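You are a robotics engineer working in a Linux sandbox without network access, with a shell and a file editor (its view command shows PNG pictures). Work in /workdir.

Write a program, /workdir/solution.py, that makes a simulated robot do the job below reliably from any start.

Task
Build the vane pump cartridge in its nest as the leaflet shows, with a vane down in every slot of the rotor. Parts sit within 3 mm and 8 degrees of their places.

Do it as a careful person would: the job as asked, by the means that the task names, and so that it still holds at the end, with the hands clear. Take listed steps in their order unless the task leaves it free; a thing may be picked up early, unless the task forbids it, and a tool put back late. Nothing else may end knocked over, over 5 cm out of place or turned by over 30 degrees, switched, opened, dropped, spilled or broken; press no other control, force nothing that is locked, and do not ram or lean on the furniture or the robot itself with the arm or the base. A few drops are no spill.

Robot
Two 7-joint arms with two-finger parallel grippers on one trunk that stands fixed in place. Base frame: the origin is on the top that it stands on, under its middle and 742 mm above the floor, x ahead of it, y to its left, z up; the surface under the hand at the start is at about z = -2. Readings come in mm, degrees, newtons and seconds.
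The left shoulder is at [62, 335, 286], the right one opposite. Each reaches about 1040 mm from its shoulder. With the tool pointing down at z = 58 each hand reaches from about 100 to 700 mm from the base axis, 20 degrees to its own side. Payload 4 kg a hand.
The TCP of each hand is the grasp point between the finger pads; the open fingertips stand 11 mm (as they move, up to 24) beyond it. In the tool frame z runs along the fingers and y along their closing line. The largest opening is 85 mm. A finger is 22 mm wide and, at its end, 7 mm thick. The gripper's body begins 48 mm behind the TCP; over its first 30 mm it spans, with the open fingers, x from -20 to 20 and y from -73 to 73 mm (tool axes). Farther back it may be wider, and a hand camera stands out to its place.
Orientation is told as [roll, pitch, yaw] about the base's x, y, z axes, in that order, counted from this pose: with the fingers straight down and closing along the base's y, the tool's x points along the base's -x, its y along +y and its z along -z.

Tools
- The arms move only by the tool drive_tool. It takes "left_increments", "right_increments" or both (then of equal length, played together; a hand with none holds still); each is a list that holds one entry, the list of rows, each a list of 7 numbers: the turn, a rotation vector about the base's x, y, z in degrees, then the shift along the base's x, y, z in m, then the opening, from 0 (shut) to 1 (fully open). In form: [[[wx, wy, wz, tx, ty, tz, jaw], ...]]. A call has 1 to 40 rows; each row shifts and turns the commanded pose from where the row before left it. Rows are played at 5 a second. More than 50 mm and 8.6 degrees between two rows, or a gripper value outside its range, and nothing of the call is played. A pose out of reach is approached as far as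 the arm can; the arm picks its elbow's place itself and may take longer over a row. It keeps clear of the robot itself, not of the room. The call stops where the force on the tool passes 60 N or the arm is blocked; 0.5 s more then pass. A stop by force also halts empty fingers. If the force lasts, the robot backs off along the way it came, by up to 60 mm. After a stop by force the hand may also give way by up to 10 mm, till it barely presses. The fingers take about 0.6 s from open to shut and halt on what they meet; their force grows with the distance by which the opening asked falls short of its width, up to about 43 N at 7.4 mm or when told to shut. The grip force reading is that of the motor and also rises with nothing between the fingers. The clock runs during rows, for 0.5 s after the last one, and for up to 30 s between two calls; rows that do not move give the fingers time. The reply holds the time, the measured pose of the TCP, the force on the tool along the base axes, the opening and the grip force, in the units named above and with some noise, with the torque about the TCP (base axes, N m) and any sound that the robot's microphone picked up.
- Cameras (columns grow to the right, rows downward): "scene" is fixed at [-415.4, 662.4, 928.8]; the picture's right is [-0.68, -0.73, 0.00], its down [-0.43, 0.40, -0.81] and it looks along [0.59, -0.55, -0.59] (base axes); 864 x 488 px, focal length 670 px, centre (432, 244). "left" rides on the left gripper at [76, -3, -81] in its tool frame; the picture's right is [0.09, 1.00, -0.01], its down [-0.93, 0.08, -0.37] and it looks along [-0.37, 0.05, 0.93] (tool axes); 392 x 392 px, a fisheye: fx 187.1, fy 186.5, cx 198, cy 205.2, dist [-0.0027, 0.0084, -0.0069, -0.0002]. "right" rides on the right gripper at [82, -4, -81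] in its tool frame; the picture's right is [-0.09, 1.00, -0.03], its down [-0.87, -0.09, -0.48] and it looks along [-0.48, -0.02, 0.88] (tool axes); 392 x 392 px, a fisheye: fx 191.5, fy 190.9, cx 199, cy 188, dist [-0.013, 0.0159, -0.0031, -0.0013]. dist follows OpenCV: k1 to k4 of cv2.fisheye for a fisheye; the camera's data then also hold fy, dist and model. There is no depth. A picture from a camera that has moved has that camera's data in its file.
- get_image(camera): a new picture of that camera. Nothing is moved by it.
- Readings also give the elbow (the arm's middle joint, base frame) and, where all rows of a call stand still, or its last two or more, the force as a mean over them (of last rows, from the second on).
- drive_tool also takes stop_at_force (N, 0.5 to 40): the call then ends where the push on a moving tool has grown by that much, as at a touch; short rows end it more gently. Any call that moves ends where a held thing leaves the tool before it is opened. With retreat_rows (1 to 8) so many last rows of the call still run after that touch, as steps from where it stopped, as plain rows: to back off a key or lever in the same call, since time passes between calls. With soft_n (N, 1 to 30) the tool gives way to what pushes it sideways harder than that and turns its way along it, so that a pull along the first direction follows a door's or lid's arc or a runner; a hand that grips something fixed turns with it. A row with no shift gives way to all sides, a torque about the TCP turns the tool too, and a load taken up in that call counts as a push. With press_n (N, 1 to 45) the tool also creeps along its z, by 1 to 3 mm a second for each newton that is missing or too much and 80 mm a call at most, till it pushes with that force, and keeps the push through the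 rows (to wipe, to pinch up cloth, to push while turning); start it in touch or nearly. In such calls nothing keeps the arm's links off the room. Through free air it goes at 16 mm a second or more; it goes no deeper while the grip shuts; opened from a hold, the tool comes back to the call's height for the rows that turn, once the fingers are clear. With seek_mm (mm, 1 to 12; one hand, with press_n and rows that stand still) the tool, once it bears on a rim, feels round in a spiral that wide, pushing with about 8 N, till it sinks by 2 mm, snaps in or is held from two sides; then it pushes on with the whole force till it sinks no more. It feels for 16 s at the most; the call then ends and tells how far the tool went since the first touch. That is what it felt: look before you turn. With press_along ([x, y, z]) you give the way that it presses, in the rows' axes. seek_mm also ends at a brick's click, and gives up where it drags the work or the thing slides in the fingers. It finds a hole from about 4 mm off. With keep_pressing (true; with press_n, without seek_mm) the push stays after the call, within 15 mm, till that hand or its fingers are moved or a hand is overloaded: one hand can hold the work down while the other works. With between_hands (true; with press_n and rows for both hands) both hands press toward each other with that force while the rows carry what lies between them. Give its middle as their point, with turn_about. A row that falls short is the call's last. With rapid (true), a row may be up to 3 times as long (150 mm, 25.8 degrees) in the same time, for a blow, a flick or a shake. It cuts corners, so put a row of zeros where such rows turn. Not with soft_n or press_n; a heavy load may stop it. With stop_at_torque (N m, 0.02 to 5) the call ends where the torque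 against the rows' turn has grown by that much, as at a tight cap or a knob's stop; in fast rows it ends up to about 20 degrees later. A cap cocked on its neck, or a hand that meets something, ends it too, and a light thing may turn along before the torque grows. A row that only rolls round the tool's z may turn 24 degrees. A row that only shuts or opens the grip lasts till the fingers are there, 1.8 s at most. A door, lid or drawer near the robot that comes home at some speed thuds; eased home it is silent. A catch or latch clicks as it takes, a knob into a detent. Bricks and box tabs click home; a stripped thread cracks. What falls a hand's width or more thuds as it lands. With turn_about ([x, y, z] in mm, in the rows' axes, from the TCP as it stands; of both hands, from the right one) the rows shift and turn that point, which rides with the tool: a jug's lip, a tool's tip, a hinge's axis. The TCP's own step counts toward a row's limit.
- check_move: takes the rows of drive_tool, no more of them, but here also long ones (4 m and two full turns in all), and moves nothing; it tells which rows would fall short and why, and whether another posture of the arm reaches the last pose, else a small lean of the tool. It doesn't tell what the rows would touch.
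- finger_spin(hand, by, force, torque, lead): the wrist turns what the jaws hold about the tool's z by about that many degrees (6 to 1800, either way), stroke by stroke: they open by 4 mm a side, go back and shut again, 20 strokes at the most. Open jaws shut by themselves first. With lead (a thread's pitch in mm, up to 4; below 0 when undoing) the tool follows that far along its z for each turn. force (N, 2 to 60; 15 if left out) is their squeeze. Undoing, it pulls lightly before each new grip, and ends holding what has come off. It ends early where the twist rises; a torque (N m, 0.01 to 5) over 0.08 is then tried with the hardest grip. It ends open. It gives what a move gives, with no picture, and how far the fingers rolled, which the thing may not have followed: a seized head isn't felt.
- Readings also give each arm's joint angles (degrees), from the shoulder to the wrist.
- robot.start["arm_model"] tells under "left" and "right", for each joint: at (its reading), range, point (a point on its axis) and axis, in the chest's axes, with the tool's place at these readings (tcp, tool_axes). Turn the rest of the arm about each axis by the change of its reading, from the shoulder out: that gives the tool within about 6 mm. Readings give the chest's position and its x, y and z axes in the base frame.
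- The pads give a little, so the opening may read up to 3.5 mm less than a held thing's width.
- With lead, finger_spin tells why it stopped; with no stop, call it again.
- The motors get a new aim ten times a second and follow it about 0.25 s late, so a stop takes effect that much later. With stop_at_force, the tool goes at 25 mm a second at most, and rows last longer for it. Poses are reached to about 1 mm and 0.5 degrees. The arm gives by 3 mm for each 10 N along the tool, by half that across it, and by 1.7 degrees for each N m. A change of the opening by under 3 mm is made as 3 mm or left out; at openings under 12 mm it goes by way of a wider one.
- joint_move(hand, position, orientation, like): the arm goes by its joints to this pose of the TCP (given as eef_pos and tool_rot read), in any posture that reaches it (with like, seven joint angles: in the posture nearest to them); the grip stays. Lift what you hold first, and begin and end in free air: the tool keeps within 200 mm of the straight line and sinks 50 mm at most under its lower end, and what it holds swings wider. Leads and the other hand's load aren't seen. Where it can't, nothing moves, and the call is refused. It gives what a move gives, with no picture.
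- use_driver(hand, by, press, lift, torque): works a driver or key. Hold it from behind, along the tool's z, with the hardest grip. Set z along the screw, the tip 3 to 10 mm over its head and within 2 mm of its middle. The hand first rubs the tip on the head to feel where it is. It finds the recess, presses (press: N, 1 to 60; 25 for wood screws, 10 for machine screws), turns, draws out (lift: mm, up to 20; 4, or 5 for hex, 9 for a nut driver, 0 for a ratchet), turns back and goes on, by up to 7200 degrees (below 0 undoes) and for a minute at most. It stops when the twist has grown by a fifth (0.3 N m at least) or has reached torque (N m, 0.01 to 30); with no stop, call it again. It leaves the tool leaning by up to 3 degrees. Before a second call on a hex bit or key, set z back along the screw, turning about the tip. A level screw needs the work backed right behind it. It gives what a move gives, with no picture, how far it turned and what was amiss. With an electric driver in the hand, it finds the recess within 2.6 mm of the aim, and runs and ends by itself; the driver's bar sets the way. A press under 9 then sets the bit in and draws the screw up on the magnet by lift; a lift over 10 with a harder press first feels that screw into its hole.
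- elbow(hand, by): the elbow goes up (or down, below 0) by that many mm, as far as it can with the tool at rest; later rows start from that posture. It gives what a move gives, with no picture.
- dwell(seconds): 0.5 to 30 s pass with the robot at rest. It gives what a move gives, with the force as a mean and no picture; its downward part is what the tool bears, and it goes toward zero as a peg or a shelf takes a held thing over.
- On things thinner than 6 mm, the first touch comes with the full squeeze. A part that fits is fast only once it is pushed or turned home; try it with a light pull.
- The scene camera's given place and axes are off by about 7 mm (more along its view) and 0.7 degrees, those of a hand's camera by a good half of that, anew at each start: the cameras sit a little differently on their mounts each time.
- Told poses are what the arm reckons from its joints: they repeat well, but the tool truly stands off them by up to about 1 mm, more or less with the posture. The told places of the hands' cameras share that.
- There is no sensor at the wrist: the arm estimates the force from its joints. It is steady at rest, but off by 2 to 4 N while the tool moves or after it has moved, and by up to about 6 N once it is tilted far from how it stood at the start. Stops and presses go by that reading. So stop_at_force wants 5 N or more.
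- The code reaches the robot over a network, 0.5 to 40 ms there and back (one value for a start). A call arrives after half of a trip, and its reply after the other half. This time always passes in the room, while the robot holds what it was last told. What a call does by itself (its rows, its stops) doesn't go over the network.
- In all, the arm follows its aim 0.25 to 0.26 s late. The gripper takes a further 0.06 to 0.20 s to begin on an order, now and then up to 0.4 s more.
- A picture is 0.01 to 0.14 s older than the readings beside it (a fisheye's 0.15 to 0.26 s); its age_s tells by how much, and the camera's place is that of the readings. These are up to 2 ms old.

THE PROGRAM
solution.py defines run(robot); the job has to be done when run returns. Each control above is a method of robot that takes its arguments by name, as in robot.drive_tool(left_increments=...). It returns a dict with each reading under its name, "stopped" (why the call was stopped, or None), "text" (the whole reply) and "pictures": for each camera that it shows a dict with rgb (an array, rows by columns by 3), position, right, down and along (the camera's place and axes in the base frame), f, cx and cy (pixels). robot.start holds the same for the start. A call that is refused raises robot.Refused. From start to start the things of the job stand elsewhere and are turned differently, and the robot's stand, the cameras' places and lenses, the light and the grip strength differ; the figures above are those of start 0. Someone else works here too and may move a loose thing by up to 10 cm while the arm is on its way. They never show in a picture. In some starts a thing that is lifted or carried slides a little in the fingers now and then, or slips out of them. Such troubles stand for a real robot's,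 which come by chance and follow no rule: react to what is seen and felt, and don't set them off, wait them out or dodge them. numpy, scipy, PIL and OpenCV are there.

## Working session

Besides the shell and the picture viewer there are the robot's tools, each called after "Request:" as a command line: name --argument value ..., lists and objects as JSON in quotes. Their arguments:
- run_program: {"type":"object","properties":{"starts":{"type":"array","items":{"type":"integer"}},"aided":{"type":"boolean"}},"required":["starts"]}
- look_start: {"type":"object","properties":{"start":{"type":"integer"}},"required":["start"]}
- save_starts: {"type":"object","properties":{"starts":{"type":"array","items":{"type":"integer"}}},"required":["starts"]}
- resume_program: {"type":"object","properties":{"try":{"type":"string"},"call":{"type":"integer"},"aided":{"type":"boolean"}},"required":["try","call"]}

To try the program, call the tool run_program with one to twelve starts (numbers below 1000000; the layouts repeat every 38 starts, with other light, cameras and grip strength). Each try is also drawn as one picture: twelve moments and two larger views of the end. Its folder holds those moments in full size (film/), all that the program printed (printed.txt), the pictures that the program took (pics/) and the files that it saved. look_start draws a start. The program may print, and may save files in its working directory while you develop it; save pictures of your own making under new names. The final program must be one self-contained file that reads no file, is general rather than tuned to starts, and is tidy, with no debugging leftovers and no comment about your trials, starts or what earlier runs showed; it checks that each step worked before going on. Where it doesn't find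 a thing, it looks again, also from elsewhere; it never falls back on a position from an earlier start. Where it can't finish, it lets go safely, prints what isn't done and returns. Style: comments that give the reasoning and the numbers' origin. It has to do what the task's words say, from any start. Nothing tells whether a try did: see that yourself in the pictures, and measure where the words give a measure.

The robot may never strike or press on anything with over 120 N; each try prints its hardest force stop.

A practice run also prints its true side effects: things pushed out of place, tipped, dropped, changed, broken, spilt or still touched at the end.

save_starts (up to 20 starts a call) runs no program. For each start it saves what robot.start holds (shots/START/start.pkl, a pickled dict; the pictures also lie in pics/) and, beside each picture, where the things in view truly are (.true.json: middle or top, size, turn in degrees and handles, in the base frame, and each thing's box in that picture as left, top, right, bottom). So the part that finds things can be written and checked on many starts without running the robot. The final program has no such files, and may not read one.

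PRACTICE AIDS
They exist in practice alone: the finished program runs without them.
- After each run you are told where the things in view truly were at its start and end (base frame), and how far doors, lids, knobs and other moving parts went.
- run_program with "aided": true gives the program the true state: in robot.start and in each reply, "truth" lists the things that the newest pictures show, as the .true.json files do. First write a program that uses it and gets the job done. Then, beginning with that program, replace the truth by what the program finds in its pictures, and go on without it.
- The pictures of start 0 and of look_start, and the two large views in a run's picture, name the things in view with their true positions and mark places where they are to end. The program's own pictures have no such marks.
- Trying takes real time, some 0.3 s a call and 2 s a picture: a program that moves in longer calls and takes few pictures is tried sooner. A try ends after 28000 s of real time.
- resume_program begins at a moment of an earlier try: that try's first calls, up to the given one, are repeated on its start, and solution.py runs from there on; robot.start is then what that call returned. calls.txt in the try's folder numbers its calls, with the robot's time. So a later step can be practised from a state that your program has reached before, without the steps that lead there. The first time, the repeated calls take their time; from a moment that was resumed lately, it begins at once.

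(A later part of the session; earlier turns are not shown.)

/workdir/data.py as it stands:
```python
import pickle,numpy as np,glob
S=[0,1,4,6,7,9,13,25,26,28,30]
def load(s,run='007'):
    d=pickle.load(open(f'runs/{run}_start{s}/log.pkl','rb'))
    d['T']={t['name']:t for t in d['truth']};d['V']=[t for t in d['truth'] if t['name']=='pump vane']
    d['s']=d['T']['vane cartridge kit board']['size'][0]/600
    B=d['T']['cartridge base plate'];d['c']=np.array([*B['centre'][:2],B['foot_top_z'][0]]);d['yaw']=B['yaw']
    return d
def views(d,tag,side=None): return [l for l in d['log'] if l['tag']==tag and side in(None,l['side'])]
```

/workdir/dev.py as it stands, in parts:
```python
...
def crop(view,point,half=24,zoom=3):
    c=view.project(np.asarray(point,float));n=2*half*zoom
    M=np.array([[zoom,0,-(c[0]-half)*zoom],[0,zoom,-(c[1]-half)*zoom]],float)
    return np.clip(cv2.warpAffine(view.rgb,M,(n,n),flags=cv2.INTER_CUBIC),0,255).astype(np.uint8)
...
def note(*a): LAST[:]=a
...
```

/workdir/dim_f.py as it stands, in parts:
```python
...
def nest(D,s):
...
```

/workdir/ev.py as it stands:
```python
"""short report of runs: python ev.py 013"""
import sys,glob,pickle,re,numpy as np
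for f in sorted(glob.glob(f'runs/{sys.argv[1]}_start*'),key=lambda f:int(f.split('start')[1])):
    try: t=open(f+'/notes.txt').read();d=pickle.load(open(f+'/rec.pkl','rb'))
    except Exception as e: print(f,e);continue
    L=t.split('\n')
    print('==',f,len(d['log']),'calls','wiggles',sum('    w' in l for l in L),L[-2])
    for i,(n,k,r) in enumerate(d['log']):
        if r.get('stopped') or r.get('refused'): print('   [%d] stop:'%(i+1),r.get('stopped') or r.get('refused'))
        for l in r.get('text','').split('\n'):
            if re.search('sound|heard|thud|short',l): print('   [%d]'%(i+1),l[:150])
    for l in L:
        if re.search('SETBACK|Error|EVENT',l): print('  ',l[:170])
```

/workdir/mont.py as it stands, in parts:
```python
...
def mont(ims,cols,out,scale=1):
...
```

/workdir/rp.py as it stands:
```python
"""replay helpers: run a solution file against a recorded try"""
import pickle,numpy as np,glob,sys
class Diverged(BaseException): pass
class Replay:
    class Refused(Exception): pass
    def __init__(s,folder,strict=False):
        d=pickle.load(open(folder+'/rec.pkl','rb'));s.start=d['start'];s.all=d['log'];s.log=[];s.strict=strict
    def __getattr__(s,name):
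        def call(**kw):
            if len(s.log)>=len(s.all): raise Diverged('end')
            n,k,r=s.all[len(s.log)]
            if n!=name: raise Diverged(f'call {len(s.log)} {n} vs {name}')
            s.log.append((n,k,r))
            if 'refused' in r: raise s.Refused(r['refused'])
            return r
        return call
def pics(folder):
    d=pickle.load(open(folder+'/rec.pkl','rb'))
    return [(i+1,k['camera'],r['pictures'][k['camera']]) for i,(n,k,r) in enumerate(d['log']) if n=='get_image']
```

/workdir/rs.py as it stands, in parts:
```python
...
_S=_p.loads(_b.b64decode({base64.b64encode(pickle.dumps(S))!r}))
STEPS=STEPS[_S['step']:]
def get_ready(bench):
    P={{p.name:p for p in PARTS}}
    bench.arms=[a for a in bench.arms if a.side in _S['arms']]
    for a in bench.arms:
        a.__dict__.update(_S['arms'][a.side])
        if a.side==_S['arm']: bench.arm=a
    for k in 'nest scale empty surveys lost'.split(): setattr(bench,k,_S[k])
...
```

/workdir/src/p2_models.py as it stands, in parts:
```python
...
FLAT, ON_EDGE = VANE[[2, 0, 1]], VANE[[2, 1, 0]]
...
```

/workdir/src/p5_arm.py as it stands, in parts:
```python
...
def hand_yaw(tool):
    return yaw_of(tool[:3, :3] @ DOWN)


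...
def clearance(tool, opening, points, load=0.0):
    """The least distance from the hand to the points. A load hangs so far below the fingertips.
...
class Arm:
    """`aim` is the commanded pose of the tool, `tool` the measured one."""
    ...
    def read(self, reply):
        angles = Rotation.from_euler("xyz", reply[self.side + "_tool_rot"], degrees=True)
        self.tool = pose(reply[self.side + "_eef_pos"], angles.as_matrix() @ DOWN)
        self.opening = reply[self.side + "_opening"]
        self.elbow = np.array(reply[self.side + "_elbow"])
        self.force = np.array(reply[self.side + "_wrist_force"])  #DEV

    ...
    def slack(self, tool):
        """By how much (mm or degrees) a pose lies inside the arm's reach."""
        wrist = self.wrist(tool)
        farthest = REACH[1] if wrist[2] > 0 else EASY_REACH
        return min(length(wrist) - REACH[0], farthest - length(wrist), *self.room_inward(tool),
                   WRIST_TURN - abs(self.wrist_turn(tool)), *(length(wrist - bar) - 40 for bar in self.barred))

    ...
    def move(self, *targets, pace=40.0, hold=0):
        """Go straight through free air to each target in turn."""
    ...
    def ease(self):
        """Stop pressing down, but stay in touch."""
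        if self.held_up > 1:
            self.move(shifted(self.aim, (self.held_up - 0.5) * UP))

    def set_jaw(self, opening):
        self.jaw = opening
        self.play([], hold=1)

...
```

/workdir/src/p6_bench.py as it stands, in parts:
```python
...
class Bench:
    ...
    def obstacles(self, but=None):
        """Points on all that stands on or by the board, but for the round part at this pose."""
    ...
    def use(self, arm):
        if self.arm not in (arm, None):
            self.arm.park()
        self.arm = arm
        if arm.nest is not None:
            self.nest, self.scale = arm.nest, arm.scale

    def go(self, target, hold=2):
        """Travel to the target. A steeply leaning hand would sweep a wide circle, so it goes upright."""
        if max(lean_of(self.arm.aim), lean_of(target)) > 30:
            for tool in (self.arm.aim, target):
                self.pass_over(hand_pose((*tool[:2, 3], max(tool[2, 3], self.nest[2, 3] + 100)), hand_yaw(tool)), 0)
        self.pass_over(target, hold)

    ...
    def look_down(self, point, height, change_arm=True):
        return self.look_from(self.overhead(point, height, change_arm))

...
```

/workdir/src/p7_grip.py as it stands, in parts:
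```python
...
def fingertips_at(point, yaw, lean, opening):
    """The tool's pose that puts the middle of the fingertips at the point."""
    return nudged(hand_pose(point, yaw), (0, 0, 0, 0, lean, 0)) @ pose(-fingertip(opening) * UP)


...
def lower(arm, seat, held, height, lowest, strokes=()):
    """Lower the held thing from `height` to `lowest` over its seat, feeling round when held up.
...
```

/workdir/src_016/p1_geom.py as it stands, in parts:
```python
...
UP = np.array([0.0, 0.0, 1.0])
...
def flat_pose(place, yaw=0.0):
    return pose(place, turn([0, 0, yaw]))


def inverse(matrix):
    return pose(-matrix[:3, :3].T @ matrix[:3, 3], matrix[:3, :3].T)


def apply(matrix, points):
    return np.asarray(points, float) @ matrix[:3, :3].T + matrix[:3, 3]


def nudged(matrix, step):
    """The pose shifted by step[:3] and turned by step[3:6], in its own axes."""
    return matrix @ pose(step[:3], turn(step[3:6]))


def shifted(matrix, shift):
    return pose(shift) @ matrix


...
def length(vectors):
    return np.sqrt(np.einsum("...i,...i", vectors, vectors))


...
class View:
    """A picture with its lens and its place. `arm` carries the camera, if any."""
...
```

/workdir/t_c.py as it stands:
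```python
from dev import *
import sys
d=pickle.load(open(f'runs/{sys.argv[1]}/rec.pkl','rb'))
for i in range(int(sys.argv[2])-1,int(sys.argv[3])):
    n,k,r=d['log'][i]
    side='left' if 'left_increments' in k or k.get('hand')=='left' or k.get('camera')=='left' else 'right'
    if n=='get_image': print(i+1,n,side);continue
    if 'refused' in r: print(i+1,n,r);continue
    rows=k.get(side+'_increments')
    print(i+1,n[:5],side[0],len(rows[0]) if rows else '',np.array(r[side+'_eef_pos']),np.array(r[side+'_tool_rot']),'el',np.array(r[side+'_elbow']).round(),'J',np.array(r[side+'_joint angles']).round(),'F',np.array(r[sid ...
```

```bash
cd /workdir && echo "STEPS=STEPS[:1];ATTEMPTS=3" > e_one.py && python rs.py 017_start130 218 e_one.py
```

```text
step 3 arm left lost None load False [(2, [234.0, 128.0, 4.0]), (23, [286.0, -105.0, 15.0]), (23, [201.0, -200.0, 14.0]), (23, [280.0, -243.0, 14.0]), (23, [212.0, -112.0, 15.0]), (23, [277.0, -211.0, 13.0]), (23, [225.0, -236.0, 14.0])]
```

Request:
resume_program --try "017_start130" --call 218 --aided true

```text
start 130: the program ran to its end; ended at 298 s after 0 calls; force stops 0; side effects: none; picture: runs/018_start130/film.png
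truly, at the start (base frame, mm): slotted rotor middle [163.0, 230.0, 14.0], turned -135.0 degrees; cam ring middle [263.0, 223.0, 14.0], turned 172.0 degrees; pump vane middle [212.0, -112.0, 13.0], turned 3.0 degrees; pump vane middle [198.0, -145.0, 13.0], turned -10.0 degrees; pump vane middle [201.0, -200.0, 13.0], turned 14.0 degrees; pump vane middle [225.0, -237.0, 13.0], turned -172.0 degrees; pump vane middle [286.0, -104.0, 13.0], turned -174.0 degrees; pump vane middle [273.0, -142.0, 13.0], turned -180.0 degrees; pump vane middle [278.0, -211.0, 13.0], turned 178.0 degrees; pump vane middle [280.0, -243.0, 13.0], turned -159.0 degrees; top port plate middle [409.0, -65.0, 3.0], turned -94.0 degrees; vane cartridge leaflet middle [574.0, 199.0, 124.0], turned -84.0 degrees; cartridge base plate middle [276.0, -2.0, 29.0], turned -84.0 degrees; vane cartridge kit board middle [234.0, -6.0, 2.0], turned -84.0 degrees; blue works t-shirt middle [675.0, -185.0, 30.0], its own corners (two of the hem, then the upper outer ends) [[632.0, -310.0, -7.0], [656.0, -232.0, -7.0], [743.0, -198.0, -8.0], [554.0, -266.0, -8.0]], the middle of its top edge [685.0, -64.0, -7.0], 14% lying open
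truly, at the end (base frame, mm): slotted rotor middle [275.0, -2.0, 28.0], turned -174.0 degrees; cam ring middle [275.0, -2.0, 29.0], turned 96.0 degrees; pump vane middle [212.0, -112.0, 13.0], turned 3.0 degrees; pump vane middle [279.0, 11.0, 28.0], turned -107.0 degrees; pump vane middle [286.0, -104.0, 13.0], turned -174.0 degrees; pump vane middle [234.0, 129.0, 4.0], turned 39.0 degrees; pump vane middle [280.0, -243.0, 13.0], turned -159.0 degrees; top port plate middle [409.0, -65.0, 3.0], turned -94.0 degrees; cartridge base plate middle [275.0, -2.0, 29.0], turned -84.0 degrees; vane cartridge kit board middle [234.0, -6.0, 2.0], turned -84.0 degrees; vane cartridge leaflet middle [574.0, 199.0, 124.0], turned -84.0 degrees
EXC Traceback (most recent call last):
  File "solution.py", line 1966, in run
    _run(_REC)
    ~~~~^^^^^^
  File "solution.py", line 1921, in run
    bench = Bench(robot)
  File "solution.py", line 1141, in __init__
    self.arms = [Arm(robot, side) for side in ("left", "right")]
                 ~~~^^^^^^^^^^^^^
  File "solution.py", line 975, in __init__
    self.told_mount = inverse(self.tool) @ camera_pose(robot.start["pictures"][side])
                                                       ~~~~~~~~~~~~~~~~~~~~~~~^^^^^^
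KeyError: 'right'
```

```bash
cd /workdir && python - <<'E'
s=open('rs.py').read()
s=s.replace("STEPS=STEPS[_S['step']:]\n","""STEPS=STEPS[_S['step']:]
_ai=Arm.__init__
def _ai2(a,robot,side):
    robot.start['pictures']=dict(robot.start.get('pictures') or {{}})
    robot.start['pictures'].setdefault(side,dict(right=[1.,0,0],down=[0,1.,0],along=[0,0,1.],position=[0,0,0]));_ai(a,robot,side)
Arm.__init__=_ai2
""")
open('rs.py','w').write(s)
E
python rs.py 017_start130 218 e_one.py
```

```text
step 3 arm left lost None load False [(2, [234.0, 128.0, 4.0]), (23, [286.0, -105.0, 15.0]), (23, [201.0, -200.0, 14.0]), (23, [280.0, -243.0, 14.0]), (23, [212.0, -112.0, 15.0]), (23, [277.0, -211.0, 13.0]), (23, [225.0, -236.0, 14.0])]
```

Request:
resume_program --try "017_start130" --call 218 --aided true

```text
start 130: the program ran to its end; ended at 522 s after 150 calls; force stops 1, the hardest at 70 N; side effects: none; picture: runs/019_start130/film.png
truly, at the start (base frame, mm): slotted rotor middle [163.0, 230.0, 14.0], turned -135.0 degrees; cam ring middle [263.0, 223.0, 14.0], turned 172.0 degrees; pump vane middle [212.0, -112.0, 13.0], turned 3.0 degrees; pump vane middle [198.0, -145.0, 13.0], turned -10.0 degrees; pump vane middle [201.0, -200.0, 13.0], turned 14.0 degrees; pump vane middle [225.0, -237.0, 13.0], turned -172.0 degrees; pump vane middle [286.0, -104.0, 13.0], turned -174.0 degrees; pump vane middle [273.0, -142.0, 13.0], turned -180.0 degrees; pump vane middle [278.0, -211.0, 13.0], turned 178.0 degrees; pump vane middle [280.0, -243.0, 13.0], turned -159.0 degrees; top port plate middle [409.0, -65.0, 3.0], turned -94.0 degrees; vane cartridge leaflet middle [574.0, 199.0, 124.0], turned -84.0 degrees; cartridge base plate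 middle [276.0, -2.0, 29.0], turned -84.0 degrees; vane cartridge kit board middle [234.0, -6.0, 2.0], turned -84.0 degrees; blue works t-shirt middle [675.0, -185.0, 30.0], its own corners (two of the hem, then the upper outer ends) [[632.0, -310.0, -7.0], [656.0, -232.0, -7.0], [743.0, -198.0, -8.0], [554.0, -266.0, -8.0]], the middle of its top edge [685.0, -64.0, -7.0], 14% lying open
truly, at the end (base frame, mm): slotted rotor middle [275.0, -2.0, 28.0], turned -174.0 degrees; cam ring middle [275.0, -2.0, 29.0], turned 96.0 degrees; pump vane middle [225.0, -237.0, 13.0], turned -172.0 degrees; pump vane middle [286.0, -104.0, 13.0], turned -174.0 degrees; pump vane middle [281.0, -14.0, 28.0], turned -62.0 degrees; pump vane middle [278.0, -211.0, 13.0], turned 178.0 degrees; pump vane middle [280.0, -243.0, 13.0], turned -159.0 degrees; top port plate middle [409.0, -65.0, 3.0], turned -94.0 degrees; grey tray middle [492.0, 652.0, 174.0], turned -106.0 degrees; vane cartridge leaflet middle [574.0, 199.0, 124.0], turned -84.0 degrees
Setback: the fingers did not close on it.
The cartridge is built.
```

```bash
cd /workdir && cut -c1-200 runs/019_start130/notes.txt; python ev.py 019; python t_c.py 019_start130 9 24
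```

```text
[8] vane stray [(2.72, 2, [234.4, 128.3, 4.2, 0.0, 0.0, -50.7]), (0.15, 2, [227.1, 122.3, 3.7, 0.0, 0.0, -50.3])]
[8] grip right room 5.55 open 22.44 lean 0.0 [ 5.49  0.   23.07]
[14]   h 1 [-0.73  0.09  0.35] [1.6 0.6 1.2]
[15]   h -1 [-0.52  0.    0.05] [1.  0.  3.7]
[16]   h -3 [-0.49  0.28 -1.95] [ 0.8 -0.7  5.9]
[18] picked 0.0 9.44 [ 0.68 -0.05 -4.25] [0.6 0.5 0.4]
[20] SETBACK the fingers did not close on it
[28] vanes [(2.65, 2, [-147, -13, 0]), (0.59, 23, [-132, -10, 8]), (0.58, 2, [-24, -21, 14]), (0.44, 2, [-43, -17, 8]), (0.37, 2, [-46, 16, 3])]
[30] nest? [-0.19 -0.02  0.    0.    0.    0.04] 1.0
[30] slots [-1.82 -1.92 -2.31  0.5  -2.05 -1.53 -1.78 -1.75]
[38] vane stray [(2.68, 2, [247.8, 143.5, 3.3, 0.0, 0.0, -57.1]), (0.14, 2, [240.0, 138.5, 3.5, 0.0, 0.0, -56.3])]
[38] grip right room 5.55 open 22.44 lean 0.0 [ 0.    0.   23.07]
[42]   h 1 [-0.28  0.07  0.21] [1.5 1.3 0.2]
[43]   h -1 [-0.08  0.32 -0.89] [1.4 1.  2.5]
[44]   h -3 [-0.14  0.4  -2.89] [ 0.9 -0.5  6.2]
[46] picked 9.7 9.44 [ 0.45  0.42 -0.19] [1.8 0.8 2.4]
[51]   h 5 [-0.02  0.43  0.6 ] [0.5 0.9 0.2]
[52]   h 3 [-0.02  0.43 -0.1 ] [-0.1  1.3  0.5]
[53]   h 1 [-0.16  0.39  0.4 ] [ 0.5  0.9 -0.2]
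[54]   h -1 [-0.43  0.52 -0.3 ] [0.9 1.7 2.4]
[55]   h -3 [-0.52  0.57 -2.3 ] [0.5 0.9 5.7]
[66] vane stray [(2.73, 2, [194.8, 75.0, 3.7, 0.0, 0.0, 63.2]), (0.13, 2, [186.3, 79.3, 3.7, 0.0, 0.0, 63.4])]
[66] grip left room 5.55 open 22.44 lean 0.0 [ 0.    0.   23.07]
[72]   h 1 [-0.02  0.11 -0.15] [-1.2 -1.2  2.9]
[73]   h -1 [ 0.03 -0.02 -0.95] [ 0.7 -0.9  5.6]
[74]   h -3 [-0.02 -0.11 -2.95] [ 0.   0.  12.9]
[76] picked 9.7 9.44 [ 0.07  0.07 -0.25] [ 0.3 -0.9  6. ]
[81]   h 5 [0.69 0.01 0.37] [ 1.7 -0.3  1.7]
[82]   h 3 [ 0.6  -0.17 -0.23] [ 0.8 -1.5  2.6]
[83]   h 1 [ 0.69  0.01 -0.13] [-0.9 -1.6  3. ]
[84]   h -1 [ 0.42  0.15 -0.53] [ 0.2 -1.4  4.5]
[85]   h -3 [ 0.42  0.15 -2.53] [-1.  -1.2 12.1]
[96] vane stray [(2.73, 2, [312.2, 197.2, 3.8, 0.0, 0.0, 62.5]), (0.16, 2, [303.9, 201.7, 4.3, 0.0, 0.0, 62.1])]
[96] grip right room 5.55 open 22.44 lean 55.0 [-6.01  0.   29.31]
[104]   h 1 [-0.   -0.11  0.5 ] [-0.6  4.3 -1.1]
[105]   h -1 [ 1.47 -0.11 -0.53] [-0.3  3.5  0.4]
[106]   h -3 [ 2.95 -0.15 -1.73] [-1.4  2.4  4.7]
[108] picked 9.7 9.44 [ 0.71 -0.02 -0.22] [-0.7  4.4  2.2]
[110] elbow [145.    7.1 523.9] 138.62 [-0.21  0.45 -0.12]
[116]   h 5 [0.45 0.15 0.32] [2.3 0.8 1. ]
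[117]   h 3 [0.34 0.18 0.4 ] [3.2 1.1 0.8]
[118]   h 1 [ 0.08  0.25 -0.51] [3.3 1.3 0.8]
[119]   h -1 [-0.51  0.17 -1.44] [3.2 2.2 4.5]
[120]   h -3 [-1.5   0.05 -3.19] [3.2 1.2 8.2]
[123] grip right room 5.64 open 18 lean 0.0 [ 3.5   0.   28.09]
[131] vane stand [(2.72, 23, [245.3, 107.8, 14.2, 1.0, -3.3, -57.9])]
[131] grip right room 5.64 open 18 lean 0.0 [ 3.5   0.   28.09]
[134] picked 2.4 2.42 [-0.44  0.03  0.51] [ 0.2  1.1 -0.1]
[138] nest? [-0.02 -0.08  0.    0.    0.   -0.08] 1.0
[138] rotor [-0.04 -0.87  0.    0.    0.    0.06] slot 22.5
[141]   h 24.33 [ 0.31  0.28 -0.38] [ 1.   1.4 -1.1]
[142]   h 22.33 [0.4  0.33 0.22] [-0.1  0.6 -0.5]
[143]   h 20.33 [ 0.22  0.24 -0.28] [-0.5  1.4 -0.4]
[144]   h 18.33 [ 0.23  0.01 -0.28] [-0.5  2.2  0.7]
[148] nest? [-0.36  0.16  0.    0.    0.    0.03] 1.0
[148] slots [ 0.51 -2.19 -2.41  0.49 -2.02 -1.58 -1.63 -1.73]
cpu 12
== runs/019_start130 150 calls wiggles 0 cpu 12
   [18] stop: stopped in row 1 (right hand): the force on the tool passed its limit at 70 N (the readings are from after the stop); the commanded pose is now the measured one
   [20] SETBACK the fingers did not close on it
9 drive l 28 [381.1 420.9 360.1] [   0.    -0.1 -165.1] el [ 69. 404. 700.] J [-76.  11. -70.  92.  10.  84. -11.] F [-1. -1.  2.] o 85.3 
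10 joint l  [380.7 420.8 360. ] [  -0.1   -0.2 -165.2] el [ 79. 344. 706.] J [-24.   3.  -8.  94.   0.  84.   1.] F [-0. -1.  2.] o 85.3 
11 drive r 34 [237.7 123.9  51.9] [ -0.2  -0.2 -50.5] el [ 264. -103.  576.] J [ 49.  47. -31.  96.  32.  47.  35.] F [1. 3. 1.] o 22.4 
12 drive r 5 [237.4 123.7  30.3] [ -0.2  -0.2 -50.5] el [267. -92. 565.] J [ 50.  49. -30.  97.  33.  44.  34.] F [1. 0. 2.] o 22.4 
13 drive r 1 [238.3 123.3  29.7] [ -0.2  -0.2 -50.6] el [267. -92. 565.] J [ 50.  49. -30.  97.  33.  44.  34.] F [1. 0. 2.] o 22.4 
14 drive r 1 [238.4 123.5  27.9] [ -0.2  -0.2 -50.5] el [267. -91. 563.] J [ 50.  49. -30.  97.  33.  44.  33.] F [2. 1. 1.] o 22.4 
15 drive r 1 [238.2 123.6  26.2] [ -0.2  -0.2 -50.5] el [268. -91. 563.] J [ 50.  49. -30.  97.  33.  43.  33.] F [1. 0. 4.] o 22.4 
16 drive r 1 [238.4 123.8  26.2] [ -0.1  -0.1 -50.5] el [268. -91. 563.] J [ 50.  49. -30.  97.  33.  43.  33.] F [ 1. -1.  6.] o 22.4 
17 drive r 1 [238.1 123.6  26.2] [ -0.1  -0.2 -50.6] el [267. -91. 563.] J [ 50.  49. -30.  97.  33.  43.  33.] F [ 2. -0.  4.] o 22.4 
18 drive r 1 [237.4 124.5  31.5] [ -0.2  -0.2 -50.6] el [266. -92. 565.] J [ 50.  49. -30.  96.  33.  44.  33.] F [1. 0. 0.] o 0.0 stopped in row 1 (right hand): the force on the tool passed its limit at 70 N (the readings are from after the stop); the commanded pose is now the measured one
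19 drive r 1 [237.4 124.5  31.3] [ -0.1  -0.2 -50.6] el [266. -92. 565.] J [ 50.  49. -30.  96.  33.  44.  33.] F [1. 0. 1.] o 22.8 
20 drive r 3 [238.1 124.3  52.6] [  0.1   0.3 -50.5] el [ 264. -105.  577.] J [ 49.  47. -31.  96.  32.  46.  34.] F [0. 0. 1.] o 22.8 
21 drive r 7 [319.9 107.8  72.2] [  0.3   0.3 -50.5] el [ 299. -141.  576.] J [ 40.  47. -33.  91.  31.  51.  46.] F [ 0.  2. -0.] o 84.8 
22 get_image right
23 drive r 7 [246.  111.6  72.6] [  0.3   0.3 -50.5] el [ 263. -124.  592.] J [ 47.  44. -33.  98.  30.  47.  37.] F [ 1.  2. -0.] o 84.8 
24 get_image right
```

View /workdir/runs/019_start130/film.png

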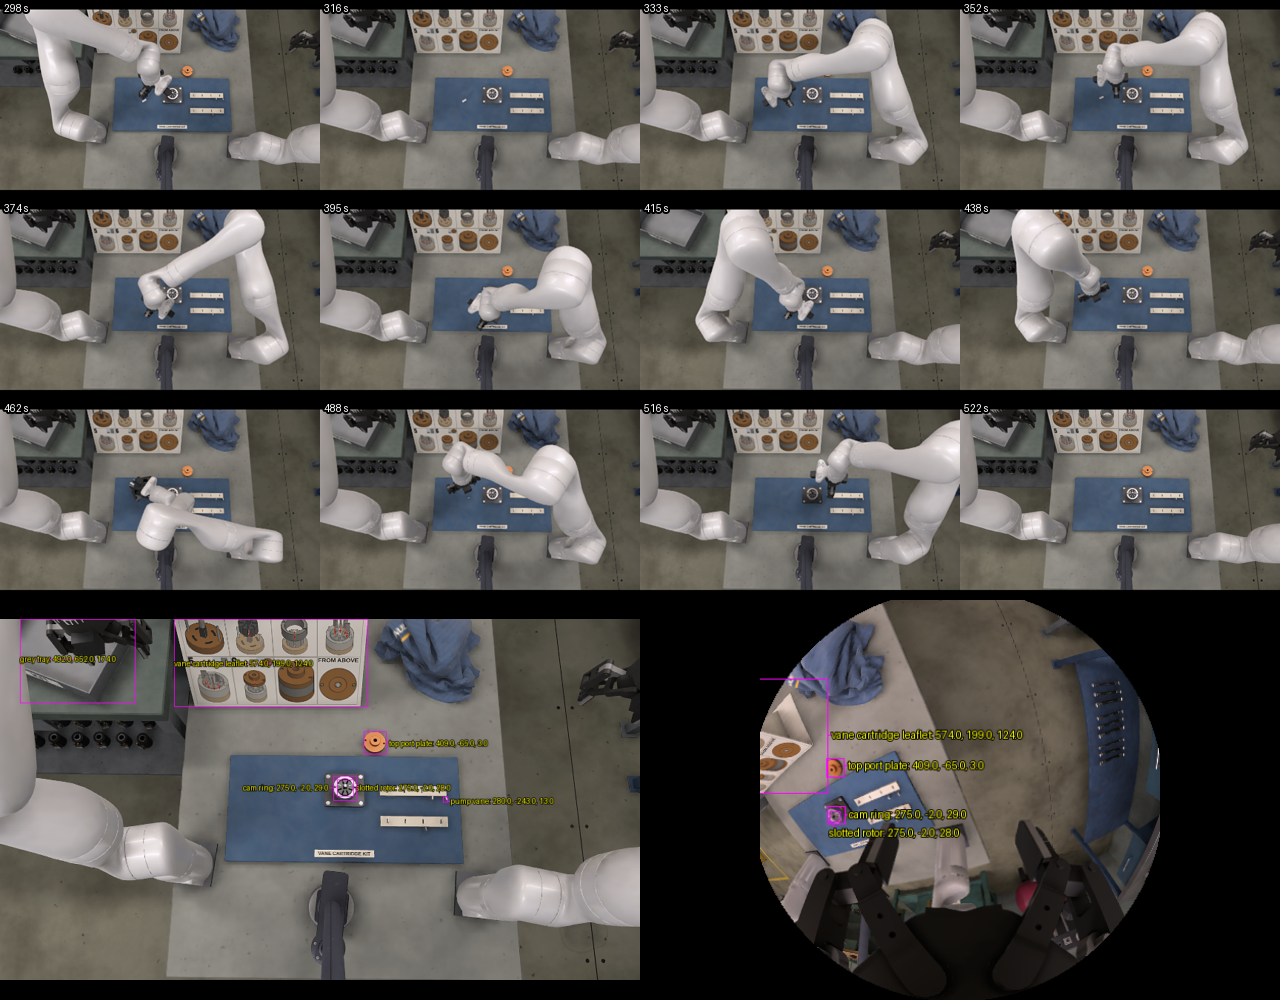

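```bash
cd /workdir && cat > e9.py <<'E'
def build(bench):
    get_ready(bench)
    bench.use(bench.arms[1]); arm = bench.arm
    rng = np.random.default_rng(1)
    size = FLAT * bench.scale
    where = bench.vanes.pop(0).place[:3, 3]
    home = where.copy()
    for trial in range(48):
        mode = trial % 6
        bench.look_down(where, 40, False)
        t = min((t for t in _REC.log[-1][2]['truth'] if t['name'] == 'pump vane' and t['tilt'] > 45), key=lambda t: length(t['centre'] - where), default=None)
        if t is None:
            bench.look_down(where, 140, False)
            t = min((t for t in _REC.log[-1][2]['truth'] if t['name'] == 'pump vane' and t['tilt'] > 45), key=lambda t: length(t['centre'] - where))
        where = np.array(t['centre']); where[2] = bench.nest[2, 3] + size[2] / 2
        place = flat_pose(where, t['yaw'] + 90)
        aside = rng.choice([0, 5.5, -5.5, 11, -11, 16, -16])
        tool = max((nudged(place @ fingertips_at(-size[2] / 2 * UP, y, 0, size[1]), (aside, 0, 0, 0, 0, 0)) for y in (0, 180)), key=arm.slack)
        held = inverse(tool) @ place
        arm.jaw = size[1] + 13
        bench.go(shifted(tool, 12 * UP))
        h = lower(arm, place, held, 3, -5)
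        f0 = arm.force[2]
        if mode != 4: arm.ease()
        if mode == 5: arm.move(shifted(arm.aim, 1.0 * UP))
        z0 = arm.tool[2, 3]
        jaws = {0: [0], 1: [18, 14, 10.5, 7, 3.5, 0, 0], 2: [size[1] - 2], 3: [18, 14, 10.5, 7, 7, 7], 4: [0], 5: [0]}[mode]
        r = bench.robot.drive_tool(right_increments=[[[0] * 6 + [j / 85] for j in jaws]])
        arm.read(r)
        if r['stopped']: arm.aim = arm.tool
        arm.jaw = jaws[-1]
        o = arm.opening; dz = arm.tool[2, 3] - z0
        try:
            arm.move(shifted(arm.aim, 15 * UP), pace=7)
            o2 = arm.opening
            if o2 > 7:
                arm.move(shifted(arm.aim, (home - where) * (1, 1, 0)))
                arm.move(shifted(arm.aim, -14 * UP), pace=7); where = home.copy()
        except Setback: o2 = -1
        note('TRIAL', mode, 'aside', aside, 'h', h, 'f', f0, 'open', o, o2, 'dz', dz, 'grip', r['right_gripper_force'], r['stopped'] or '')
        arm.set_jaw(22)
        arm.move(shifted(arm.aim, 20 * UP))
    return []
E
python rs.py 017_start130 218 e9.py
```

```text
step 3 arm left lost None load False [(2, [234.0, 128.0, 4.0]), (23, [286.0, -105.0, 15.0]), (23, [201.0, -200.0, 14.0]), (23, [280.0, -243.0, 14.0]), (23, [212.0, -112.0, 15.0]), (23, [277.0, -211.0, 13.0]), (23, [225.0, -236.0, 14.0])]
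```

Request:
resume_program --try "017_start130" --call 218 --aided true

```text
start 130: the program ran to its end; ended at 1014 s after 641 calls; force stops 0; side effects: none; picture: runs/020_start130/film.png
truly, at the start (base frame, mm): slotted rotor middle [163.0, 230.0, 14.0], turned -135.0 degrees; cam ring middle [263.0, 223.0, 14.0], turned 172.0 degrees; pump vane middle [212.0, -112.0, 13.0], turned 3.0 degrees; pump vane middle [198.0, -145.0, 13.0], turned -10.0 degrees; pump vane middle [201.0, -200.0, 13.0], turned 14.0 degrees; pump vane middle [225.0, -237.0, 13.0], turned -172.0 degrees; pump vane middle [286.0, -104.0, 13.0], turned -174.0 degrees; pump vane middle [273.0, -142.0, 13.0], turned -180.0 degrees; pump vane middle [278.0, -211.0, 13.0], turned 178.0 degrees; pump vane middle [280.0, -243.0, 13.0], turned -159.0 degrees; top port plate middle [409.0, -65.0, 3.0], turned -94.0 degrees; vane cartridge leaflet middle [574.0, 199.0, 124.0], turned -84.0 degrees; cartridge base plate middle [276.0, -2.0, 29.0], turned -84.0 degrees; vane cartridge kit board middle [234.0, -6.0, 2.0], turned -84.0 degrees; blue works t-shirt middle [675.0, -185.0, 30.0], its own corners (two of the hem, then the upper outer ends) [[632.0, -310.0, -7.0], [656.0, -232.0, -7.0], [743.0, -198.0, -8.0], [554.0, -266.0, -8.0]], the middle of its top edge [685.0, -64.0, -7.0], 14% lying open
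truly, at the end (base frame, mm): slotted rotor middle [275.0, -2.0, 28.0], turned -174.0 degrees; cam ring middle [275.0, -2.0, 29.0], turned 96.0 degrees; pump vane middle [212.0, -112.0, 13.0], turned 3.0 degrees; pump vane middle [279.0, 11.0, 28.0], turned -107.0 degrees; pump vane middle [286.0, -104.0, 13.0], turned -174.0 degrees; pump vane middle [243.0, 136.0, 4.0], turned 47.0 degrees; top port plate middle [409.0, -65.0, 3.0], turned -94.0 degrees; grey tray middle [492.0, 652.0, 174.0], turned -106.0 degrees; vane cartridge leaflet middle [574.0, 199.0, 124.0], turned -84.0 degrees
The cartridge is built.
```

```bash
cd /workdir && grep TRIAL runs/020_start130/notes.txt | cut -c1-170 | sort -k3,3 -s; grep -v TRIAL runs/020_start130/notes.txt | tail
```

```text
[12] TRIAL 0 aside 11.0 h -0.6 f 5.4 open 0.0 -1 dz -0.2 grip 57.9 
[90] TRIAL 0 aside 16.0 h -1.0 f 5.8 open 0.0 -1 dz 2.2 grip 58.6 
[170] TRIAL 0 aside 5.5 h -0.6 f 4.8 open 9.7 9.7 dz 0.3 grip 68.2 
[249] TRIAL 0 aside 0.0 h -0.8 f 5.4 open 9.7 -1 dz 0.2 grip 68.2 
[327] TRIAL 0 aside 16.0 h -0.6 f 6.0 open 9.7 9.7 dz 0.4 grip 67.9 
[409] TRIAL 0 aside 0.0 h -0.6 f 5.1 open 9.7 9.7 dz 0.3 grip 67.3 
[489] TRIAL 0 aside -16.0 h -1.0 f 5.4 open 9.7 9.7 dz 0.3 grip 67.9 
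[569] TRIAL 0 aside 0.0 h -0.4 f 4.6 open 0.0 0.0 dz -0.2 grip 51.6 
[26] TRIAL 1 aside 11.0 h -0.8 f 6.8 open 9.7 9.7 dz 0.4 grip 67.5 
[104] TRIAL 1 aside -16.0 h -1.0 f 3.5 open 9.7 9.7 dz 0.6 grip 39.0 
[182] TRIAL 1 aside 16.0 h -0.8 f 3.8 open 0.8 0.8 dz 2.2 grip 0.1 stopped in row 7 (right hand): the held thing left the tool; the commanded pose is now the measured one
[261] TRIAL 1 aside 0.0 h -0.4 f 2.1 open 0.0 0.0 dz 2.2 grip 54.5 stopped in row 7 (right hand): the held thing left the tool; the commanded pose is now the measured one
[341] TRIAL 1 aside -5.5 h -0.8 f 4.2 open 9.7 9.7 dz 0.3 grip 34.2 
[423] TRIAL 1 aside 11.0 h -0.6 f 3.5 open 9.7 9.7 dz 0.0 grip 36.5 
[503] TRIAL 1 aside 5.5 h -0.2 f 5.0 open 9.7 9.7 dz 0.4 grip 30.4 
[583] TRIAL 1 aside 5.5 h -0.6 f 1.9 open 9.7 9.7 dz 0.3 grip 35.0 
[40] TRIAL 2 aside 16.0 h -0.6 f 4.5 open 8.0 8.0 dz 2.4 grip 0.0 stopped in row 1 (right hand): the held thing left the tool; the commanded pose is now the measured one
[118] TRIAL 2 aside 5.5 h -0.6 f 3.9 open 9.7 9.7 dz 0.1 grip 40.2 
[196] TRIAL 2 aside 5.5 h -1.0 f 5.9 open 9.7 9.7 dz 0.3 grip 12.2 
[275] TRIAL 2 aside -16.0 h -0.4 f 5.1 open 7.6 7.6 dz 1.4 grip 0.0 
[355] TRIAL 2 aside 11.0 h -0.6 f 4.8 open 9.7 9.7 dz 0.3 grip 13.9 
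[437] TRIAL 2 aside -16.0 h -0.8 f 5.4 open 9.7 9.7 dz 0.4 grip 39.9 
[517] TRIAL 2 aside 11.0 h -0.8 f 4.2 open 9.7 9.7 dz 0.4 grip 41.0 
[597] TRIAL 2 aside 11.0 h -0.4 f 3.9 open 8.0 8.0 dz 2.5 grip 0.1 stopped in row 1 (right hand): the held thing left the tool; the commanded pose is now the measured one
[54] TRIAL 3 aside -16.0 h -0.8 f 6.0 open 9.7 9.7 dz 0.4 grip 22.9 
[130] TRIAL 3 aside -5.5 h -0.8 f 3.9 open 9.7 -1 dz 0.3 grip 20.8 
[208] TRIAL 3 aside -5.5 h -0.8 f 5.6 open 9.7 -1 dz 0.3 grip 21.0 
[287] TRIAL 3 aside 16.0 h -0.6 f 5.0 open 6.0 6.0 dz 2.3 grip 0.1 stopped in row 6 (right hand): the held thing left the tool; the commanded pose is now the measured one
[369] TRIAL 3 aside 16.0 h -0.8 f 5.4 open 9.7 9.7 dz 0.4 grip 24.1 
[451] TRIAL 3 aside 0.0 h -1.0 f 4.3 open 9.7 9.7 dz 0.3 grip 19.8 
[531] TRIAL 3 aside 5.5 h -0.6 f 6.2 open 9.7 9.7 dz 0.3 grip 23.2 
[611] TRIAL 3 aside 11.0 h -1.0 f 5.7 open 9.7 9.7 dz 0.3 grip 24.9 
[65] TRIAL 4 aside 0.0 h -1.0 f 5.7 open 0.0 -1 dz -0.2 grip 58.0 
[143] TRIAL 4 aside -16.0 h -0.6 f 4.2 open 9.7 9.7 dz 0.2 grip 68.0 
[221] TRIAL 4 aside -11.0 h -0.4 f 5.5 open 9.7 9.7 dz 0.2 grip 67.7 
[300] TRIAL 4 aside 16.0 h -0.8 f 4.6 open 9.7 9.7 dz 0.3 grip 67.7 
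[382] TRIAL 4 aside 0.0 h -0.6 f 5.2 open 9.7 9.7 dz 0.2 grip 68.3 
[462] TRIAL 4 aside -5.5 h -0.6 f 5.3 open 0.0 -1 dz -0.2 grip 58.6 
[544] TRIAL 4 aside 0.0 h -0.6 f 5.0 open 9.7 9.7 dz 0.2 grip 68.1 
[624] TRIAL 4 aside 0.0 h -0.2 f 5.1 open 9.7 9.7 dz -0.1 grip 67.8 
[78] TRIAL 5 aside 5.5 h -1.0 f 3.3 open 0.0 -1 dz 2.3 grip 57.5 
[156] TRIAL 5 aside -5.5 h -0.6 f 4.8 open 0.0 -1 dz 1.2 grip 58.2 
[236] TRIAL 5 aside 11.0 h -0.8 f 4.6 open 9.7 9.7 dz 0.3 grip 67.5 
[313] TRIAL 5 aside 11.0 h -1.0 f 2.5 open 0.0 0.0 dz 2.3 grip 54.3 
[395] TRIAL 5 aside -5.5 h -0.6 f 5.3 open 0.0 0.0 dz -0.2 grip 54.5 
[475] TRIAL 5 aside -5.5 h -1.0 f 5.1 open 0.0 0.0 dz 0.4 grip 53.8 stopped in row 1 (right hand): the held thing left the tool; the commanded pose is now the measured on
[557] TRIAL 5 aside 16.0 h -1.2 f 6.1 open 0.0 0.0 dz 2.2 grip 52.9 
[637] TRIAL 5 aside -16.0 h -0.6 f 8.0 open 0.0 0.0 dz -0.2 grip 49.0 
[604]   h 1 [-0.18 -0.13  0.82] [2.4 1.4 1. ]
[605]   h -1 [ 0.04 -0.11  0.02] [1.6 0.5 2.9]
[606]   h -3 [ 0.04 -0.11 -1.98] [ 1.4 -0.5  5.7]
[618]   h 1 [ 0.22 -0.34  0.62] [ 0.2  2.6 -0.2]
[619]   h -1 [ 0.17  0.11 -0.38] [0.9 2.2 2.3]
[620]   h -3 [ 0.17  0.11 -2.38] [0.4 1.2 5.1]
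[631]   h 1 [-0.15 -0.47  0.72] [1.3 1.6 1.6]
[632]   h -1 [ 0.08 -0.09 -0.18] [2.2 1.6 3.4]
[633]   h -3 [ 0.02 -0.   -2.18] [1.8 0.2 8. ]
cpu 3
```

```bash
cd /workdir && python - <<'E'
from dev import *
d=pickle.load(open('runs/020_start130/rec.pkl','rb'))
last=None;ims=[]
for i,(n,k,r) in enumerate(d['log']):
    if n=='get_image':
        t=[t for t in r['truth'] if t['name']=='pump vane' and t['tilt']>45]
        if not t: continue
        t=t[0]
        if last: 
            m=apply(inverse(flat_pose(last['centre'],last['yaw'])),t['centre'])
            if length(m)>2: print(i+1,m,t['yaw'],t['foot_top_z'])
        last=t
        if len(ims)<8:
            ims.append(crop(View(r['pictures']['right']),t['centre'],26,6))
mont(ims,4,'v/flat.png')
E
```

```text
16 [42.64  0.22  0.  ] 33.0 [3.0, 5.0]
30 [-38.48  -6.01   0.  ] 33.0 [3.0, 5.0]
44 [ 9.43 -0.16  0.  ] 32.0 [3.0, 5.0]
58 [-12.51   0.74   0.  ] 33.0 [3.0, 5.0]
69 [11.36  0.97  0.  ] 33.0 [3.0, 5.0]
82 [ 2.22 -0.25  0.  ] 33.0 [3.0, 5.0]
94 [3.61 0.04 0.  ] 37.0 [3.0, 5.0]
108 [-17.8   -0.36   0.  ] 37.0 [3.0, 5.0]
134 [4.2  0.59 0.  ] 38.0 [3.0, 5.0]
147 [-4.21 -0.52  0.  ] 37.0 [3.0, 5.0]
160 [ 5.   -0.01  0.  ] 37.0 [3.0, 5.0]
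174 [-5.8   0.61  0.  ] 37.0 [3.0, 5.0]
186 [6.4  0.19 0.  ] 36.0 [3.0, 5.0]
200 [-6.17 -1.69  0.  ] 36.0 [3.0, 5.0]
212 [ 5.22 -1.32  0.  ] 36.0 [3.0, 5.0]
225 [-3.82  1.54  0.  ] 36.0 [3.0, 5.0]
253 [ 3.01 -0.95  0.  ] 36.0 [3.0, 5.0]
265 [3.38 1.25 0.  ] 36.0 [3.0, 5.0]
279 [ 1.62 -1.18  0.  ] 36.0 [3.0, 5.0]
291 [ 8.6  -0.07  0.  ] 37.0 [3.0, 5.0]
304 [-15.     0.03   0.  ] 37.0 [3.0, 5.0]
317 [5.6  0.79 0.  ] 37.0 [3.0, 5.0]
331 [-4.2  -0.59  0.  ] 36.0 [3.0, 5.0]
345 [-2.79 -0.44  0.  ] 36.0 [3.0, 5.0]
373 [ 9.41 -0.66  0.  ] 32.0 [3.0, 5.0]
386 [-8.06  0.32  0.  ] 32.0 [3.0, 5.0]
399 [11.34  1.17  0.  ] 32.0 [3.0, 5.0]
413 [-11.87  -2.02   0.  ] 32.0 [3.0, 5.0]
441 [3.6  0.11 0.  ] 33.0 [3.0, 5.0]
455 [-3.61 -0.04  0.  ] 33.0 [3.0, 5.0]
466 [11.36  0.97  0.  ] 34.0 [3.0, 5.0]
479 [29.96  1.5   0.  ] 31.0 [3.0, 5.0]
493 [-40.65  -3.58   0.  ] 32.0 [3.0, 5.0]
548 [1.91 1.17 0.  ] 32.0 [3.0, 5.0]
561 [ 4.45 -0.42  0.  ] 31.0 [3.0, 5.0]
573 [11.32  1.36  0.  ] 33.0 [3.0, 5.0]
587 [-17.19  -0.76   0.  ] 33.0 [3.0, 5.0]
601 [8.59 0.38 0.  ] 33.0 [3.0, 5.0]
615 [-7.76 -0.93  0.  ] 33.0 [3.0, 5.0]
```

View /workdir/v/flat.png

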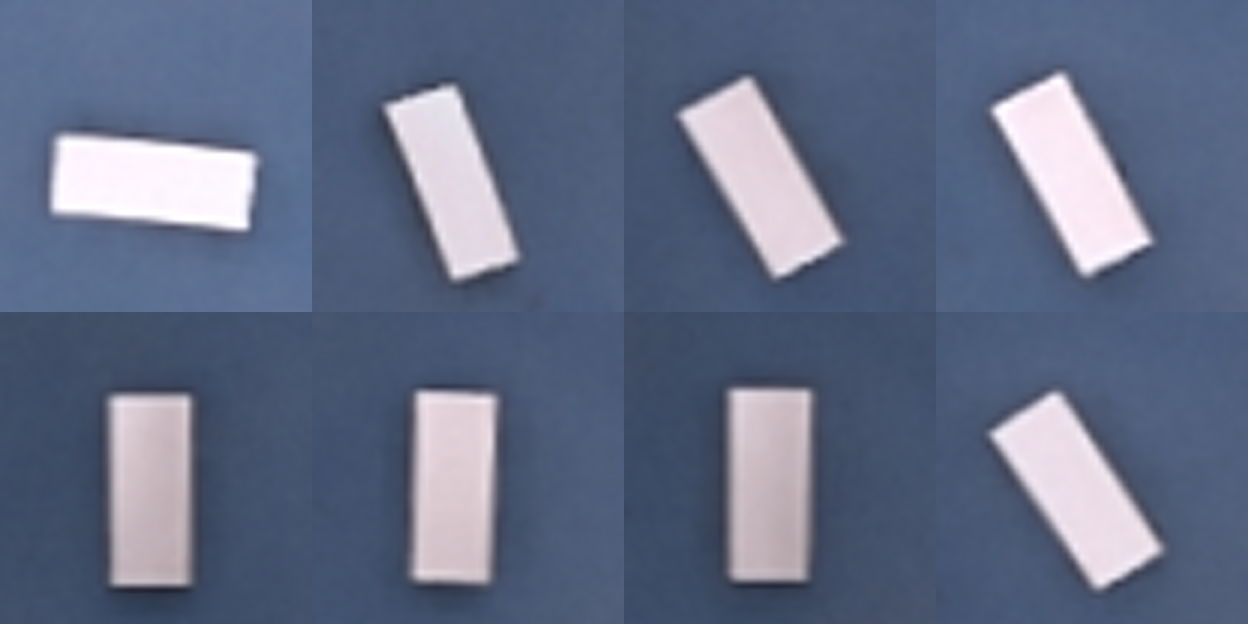

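```bash
cd /workdir && cat > e9.py <<'E'
def build(bench):
    get_ready(bench)
    bench.use(bench.arms[1]); arm = bench.arm
    rng = np.random.default_rng(1)
    size = FLAT * bench.scale
    where = bench.vanes.pop(0).place[:3, 3]
    home = np.array([330, 170, where[2]])
    MODES = [(0, 0, 4, 13), (90, 0, 0.5, 13), (0, 20, 0.5, 13), (0, 55, 0.5, 13), (0, 0, 2, 4), (90, 0, 3, 6), (0, 55, 3, 6)]
    for trial in range(56):
        mode = trial % len(MODES)
        yaw, lean, press, gap = MODES[mode]
        bench.look_down(where, 40, False)
        t = min((t for t in _REC.log[-1][2]['truth'] if t['name'] == 'pump vane' and t['tilt'] > 45), key=lambda t: length(t['centre'] - where), default=None)
        if t is None:
            bench.look_down(where, 140, False)
            t = min((t for t in _REC.log[-1][2]['truth'] if t['name'] == 'pump vane' and t['tilt'] > 45), key=lambda t: length(t['centre'] - where))
        where = np.array(t['centre']); where[2] = bench.nest[2, 3] + size[2] / 2
        place = flat_pose(where, t['yaw'] + 90)
        width = size[0] if yaw else size[1]
        tool = max((nudged(place @ flat_pose(0, y) @ fingertips_at(np.array([7 * (lean > 30), 0, -size[2] / 2]), yaw, lean, width), (11 * (lean > 0), 0, 0, 0, 0, 0)) for y in (0, 180)), key=arm.slack)
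        if arm.slack(tool) < 0 or clearance(tool, width + gap, bench.obstacles()) < 3:
            note('TRIAL', mode, 'skip'); continue
        held = inverse(tool) @ place
        arm.jaw = width + gap
        bench.go(shifted(tool, 12 * UP))
        h = lower(arm, place, held, 3, -5)
        arm.move(shifted(arm.aim, (arm.held_up - press) * UP))
        f0 = arm.force[2]
        z0 = arm.tool[2, 3]
        r = bench.robot.drive_tool(right_increments=[[[0] * 7]])
        arm.read(r)
        if r['stopped']: arm.aim = arm.tool
        arm.jaw = 0
        o = arm.opening; dz = arm.tool[2, 3] - z0
        try:
            arm.move(shifted(arm.aim, (15 + press) * UP), pace=7)
            o2 = arm.opening
            if o2 > 7:
                arm.move(shifted(arm.aim, (home - where) * (1, 1, 0)))
                arm.move(shifted(arm.aim, -14 * UP), pace=7); where = home.copy()
        except Setback: o2 = -1
        note('TRIAL', mode, MODES[mode], 'h', h, 'f', f0, 'open', o, o2, 'dz', dz, 'yaw', hand_yaw(tool), r['stopped'] or '')
        arm.set_jaw(width + 12)
        arm.move(shifted(arm.aim, 20 * UP))
    return []
E
python rs.py 017_start130 218 e9.py
```

```text
step 3 arm left lost None load False [(2, [234.0, 128.0, 4.0]), (23, [286.0, -105.0, 15.0]), (23, [201.0, -200.0, 14.0]), (23, [280.0, -243.0, 14.0]), (23, [212.0, -112.0, 15.0]), (23, [277.0, -211.0, 13.0]), (23, [225.0, -236.0, 14.0])]
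```

Request:
resume_program --try "017_start130" --call 218 --aided true

```text
start 130: the program ran to its end; ended at 596 s after 241 calls; force stops 0; side effects: none; picture: runs/021_start130/film.png
truly, at the start (base frame, mm): slotted rotor middle [163.0, 230.0, 14.0], turned -135.0 degrees; cam ring middle [263.0, 223.0, 14.0], turned 172.0 degrees; pump vane middle [212.0, -112.0, 13.0], turned 3.0 degrees; pump vane middle [198.0, -145.0, 13.0], turned -10.0 degrees; pump vane middle [201.0, -200.0, 13.0], turned 14.0 degrees; pump vane middle [225.0, -237.0, 13.0], turned -172.0 degrees; pump vane middle [286.0, -104.0, 13.0], turned -174.0 degrees; pump vane middle [273.0, -142.0, 13.0], turned -180.0 degrees; pump vane middle [278.0, -211.0, 13.0], turned 178.0 degrees; pump vane middle [280.0, -243.0, 13.0], turned -159.0 degrees; top port plate middle [409.0, -65.0, 3.0], turned -94.0 degrees; vane cartridge leaflet middle [574.0, 199.0, 124.0], turned -84.0 degrees; cartridge base plate middle [276.0, -2.0, 29.0], turned -84.0 degrees; vane cartridge kit board middle [234.0, -6.0, 2.0], turned -84.0 degrees; blue works t-shirt middle [675.0, -185.0, 30.0], its own corners (two of the hem, then the upper outer ends) [[632.0, -310.0, -7.0], [656.0, -232.0, -7.0], [743.0, -198.0, -8.0], [554.0, -266.0, -8.0]], the middle of its top edge [685.0, -64.0, -7.0], 14% lying open
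truly, at the end (base frame, mm): slotted rotor middle [275.0, -2.0, 28.0], turned -174.0 degrees; cam ring middle [275.0, -2.0, 29.0], turned 96.0 degrees; pump vane middle [212.0, -111.0, 13.0], turned 3.0 degrees; pump vane middle [279.0, 11.0, 28.0], turned -107.0 degrees; pump vane middle [225.0, -237.0, 13.0], turned -172.0 degrees; pump vane middle [286.0, -104.0, 13.0], turned -174.0 degrees; pump vane middle [353.0, 191.0, -7.0], turned 7.0 degrees; pump vane middle [278.0, -210.0, 13.0], turned 178.0 degrees; pump vane middle [280.0, -243.0, 13.0], turned -159.0 degrees; top port plate middle [409.0, -65.0, 3.0], turned -94.0 degrees; cartridge base plate middle [276.0, -2.0, 29.0], turned -84.0 degrees; vane cartridge leaflet middle [574.0, 199.0, 124.0], turned -84.0 degrees; vane cartridge kit board middle [234.0, -6.0, 2.0], turned -84.0 degrees; grey tray middle [492.0, 652.0, 174.0], turned -106.0 degrees
EXC olution.py", line 1971, in build
    bench.go(shifted(tool, 12 * UP))
    ~~~~~~~~^^^^^^^^^^^^^^^^^^^^^^^^
  File "solution.py", line 1184, in go
    self.pass_over(target, hold)
    ~~~~~~~~~~~~~~^^^^^^^^^^^^^^
  File "solution.py", line 1195, in pass_over
    arm.move(*arm.way(target, height), hold=hold)
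    ~~~~~~~~^^^^^^^^^^^^^^^^^^^^^^^^^^^^^^^^^^^^^
  File "solution.py", line 1054, in move
    stopped = self.play(path[1:], hold)
  File "solution.py", line 1045, in play
    raise OutOfReach(f"the {self.side} arm does not get there")
<run_path>.OutOfReach: the right arm does not get there
```

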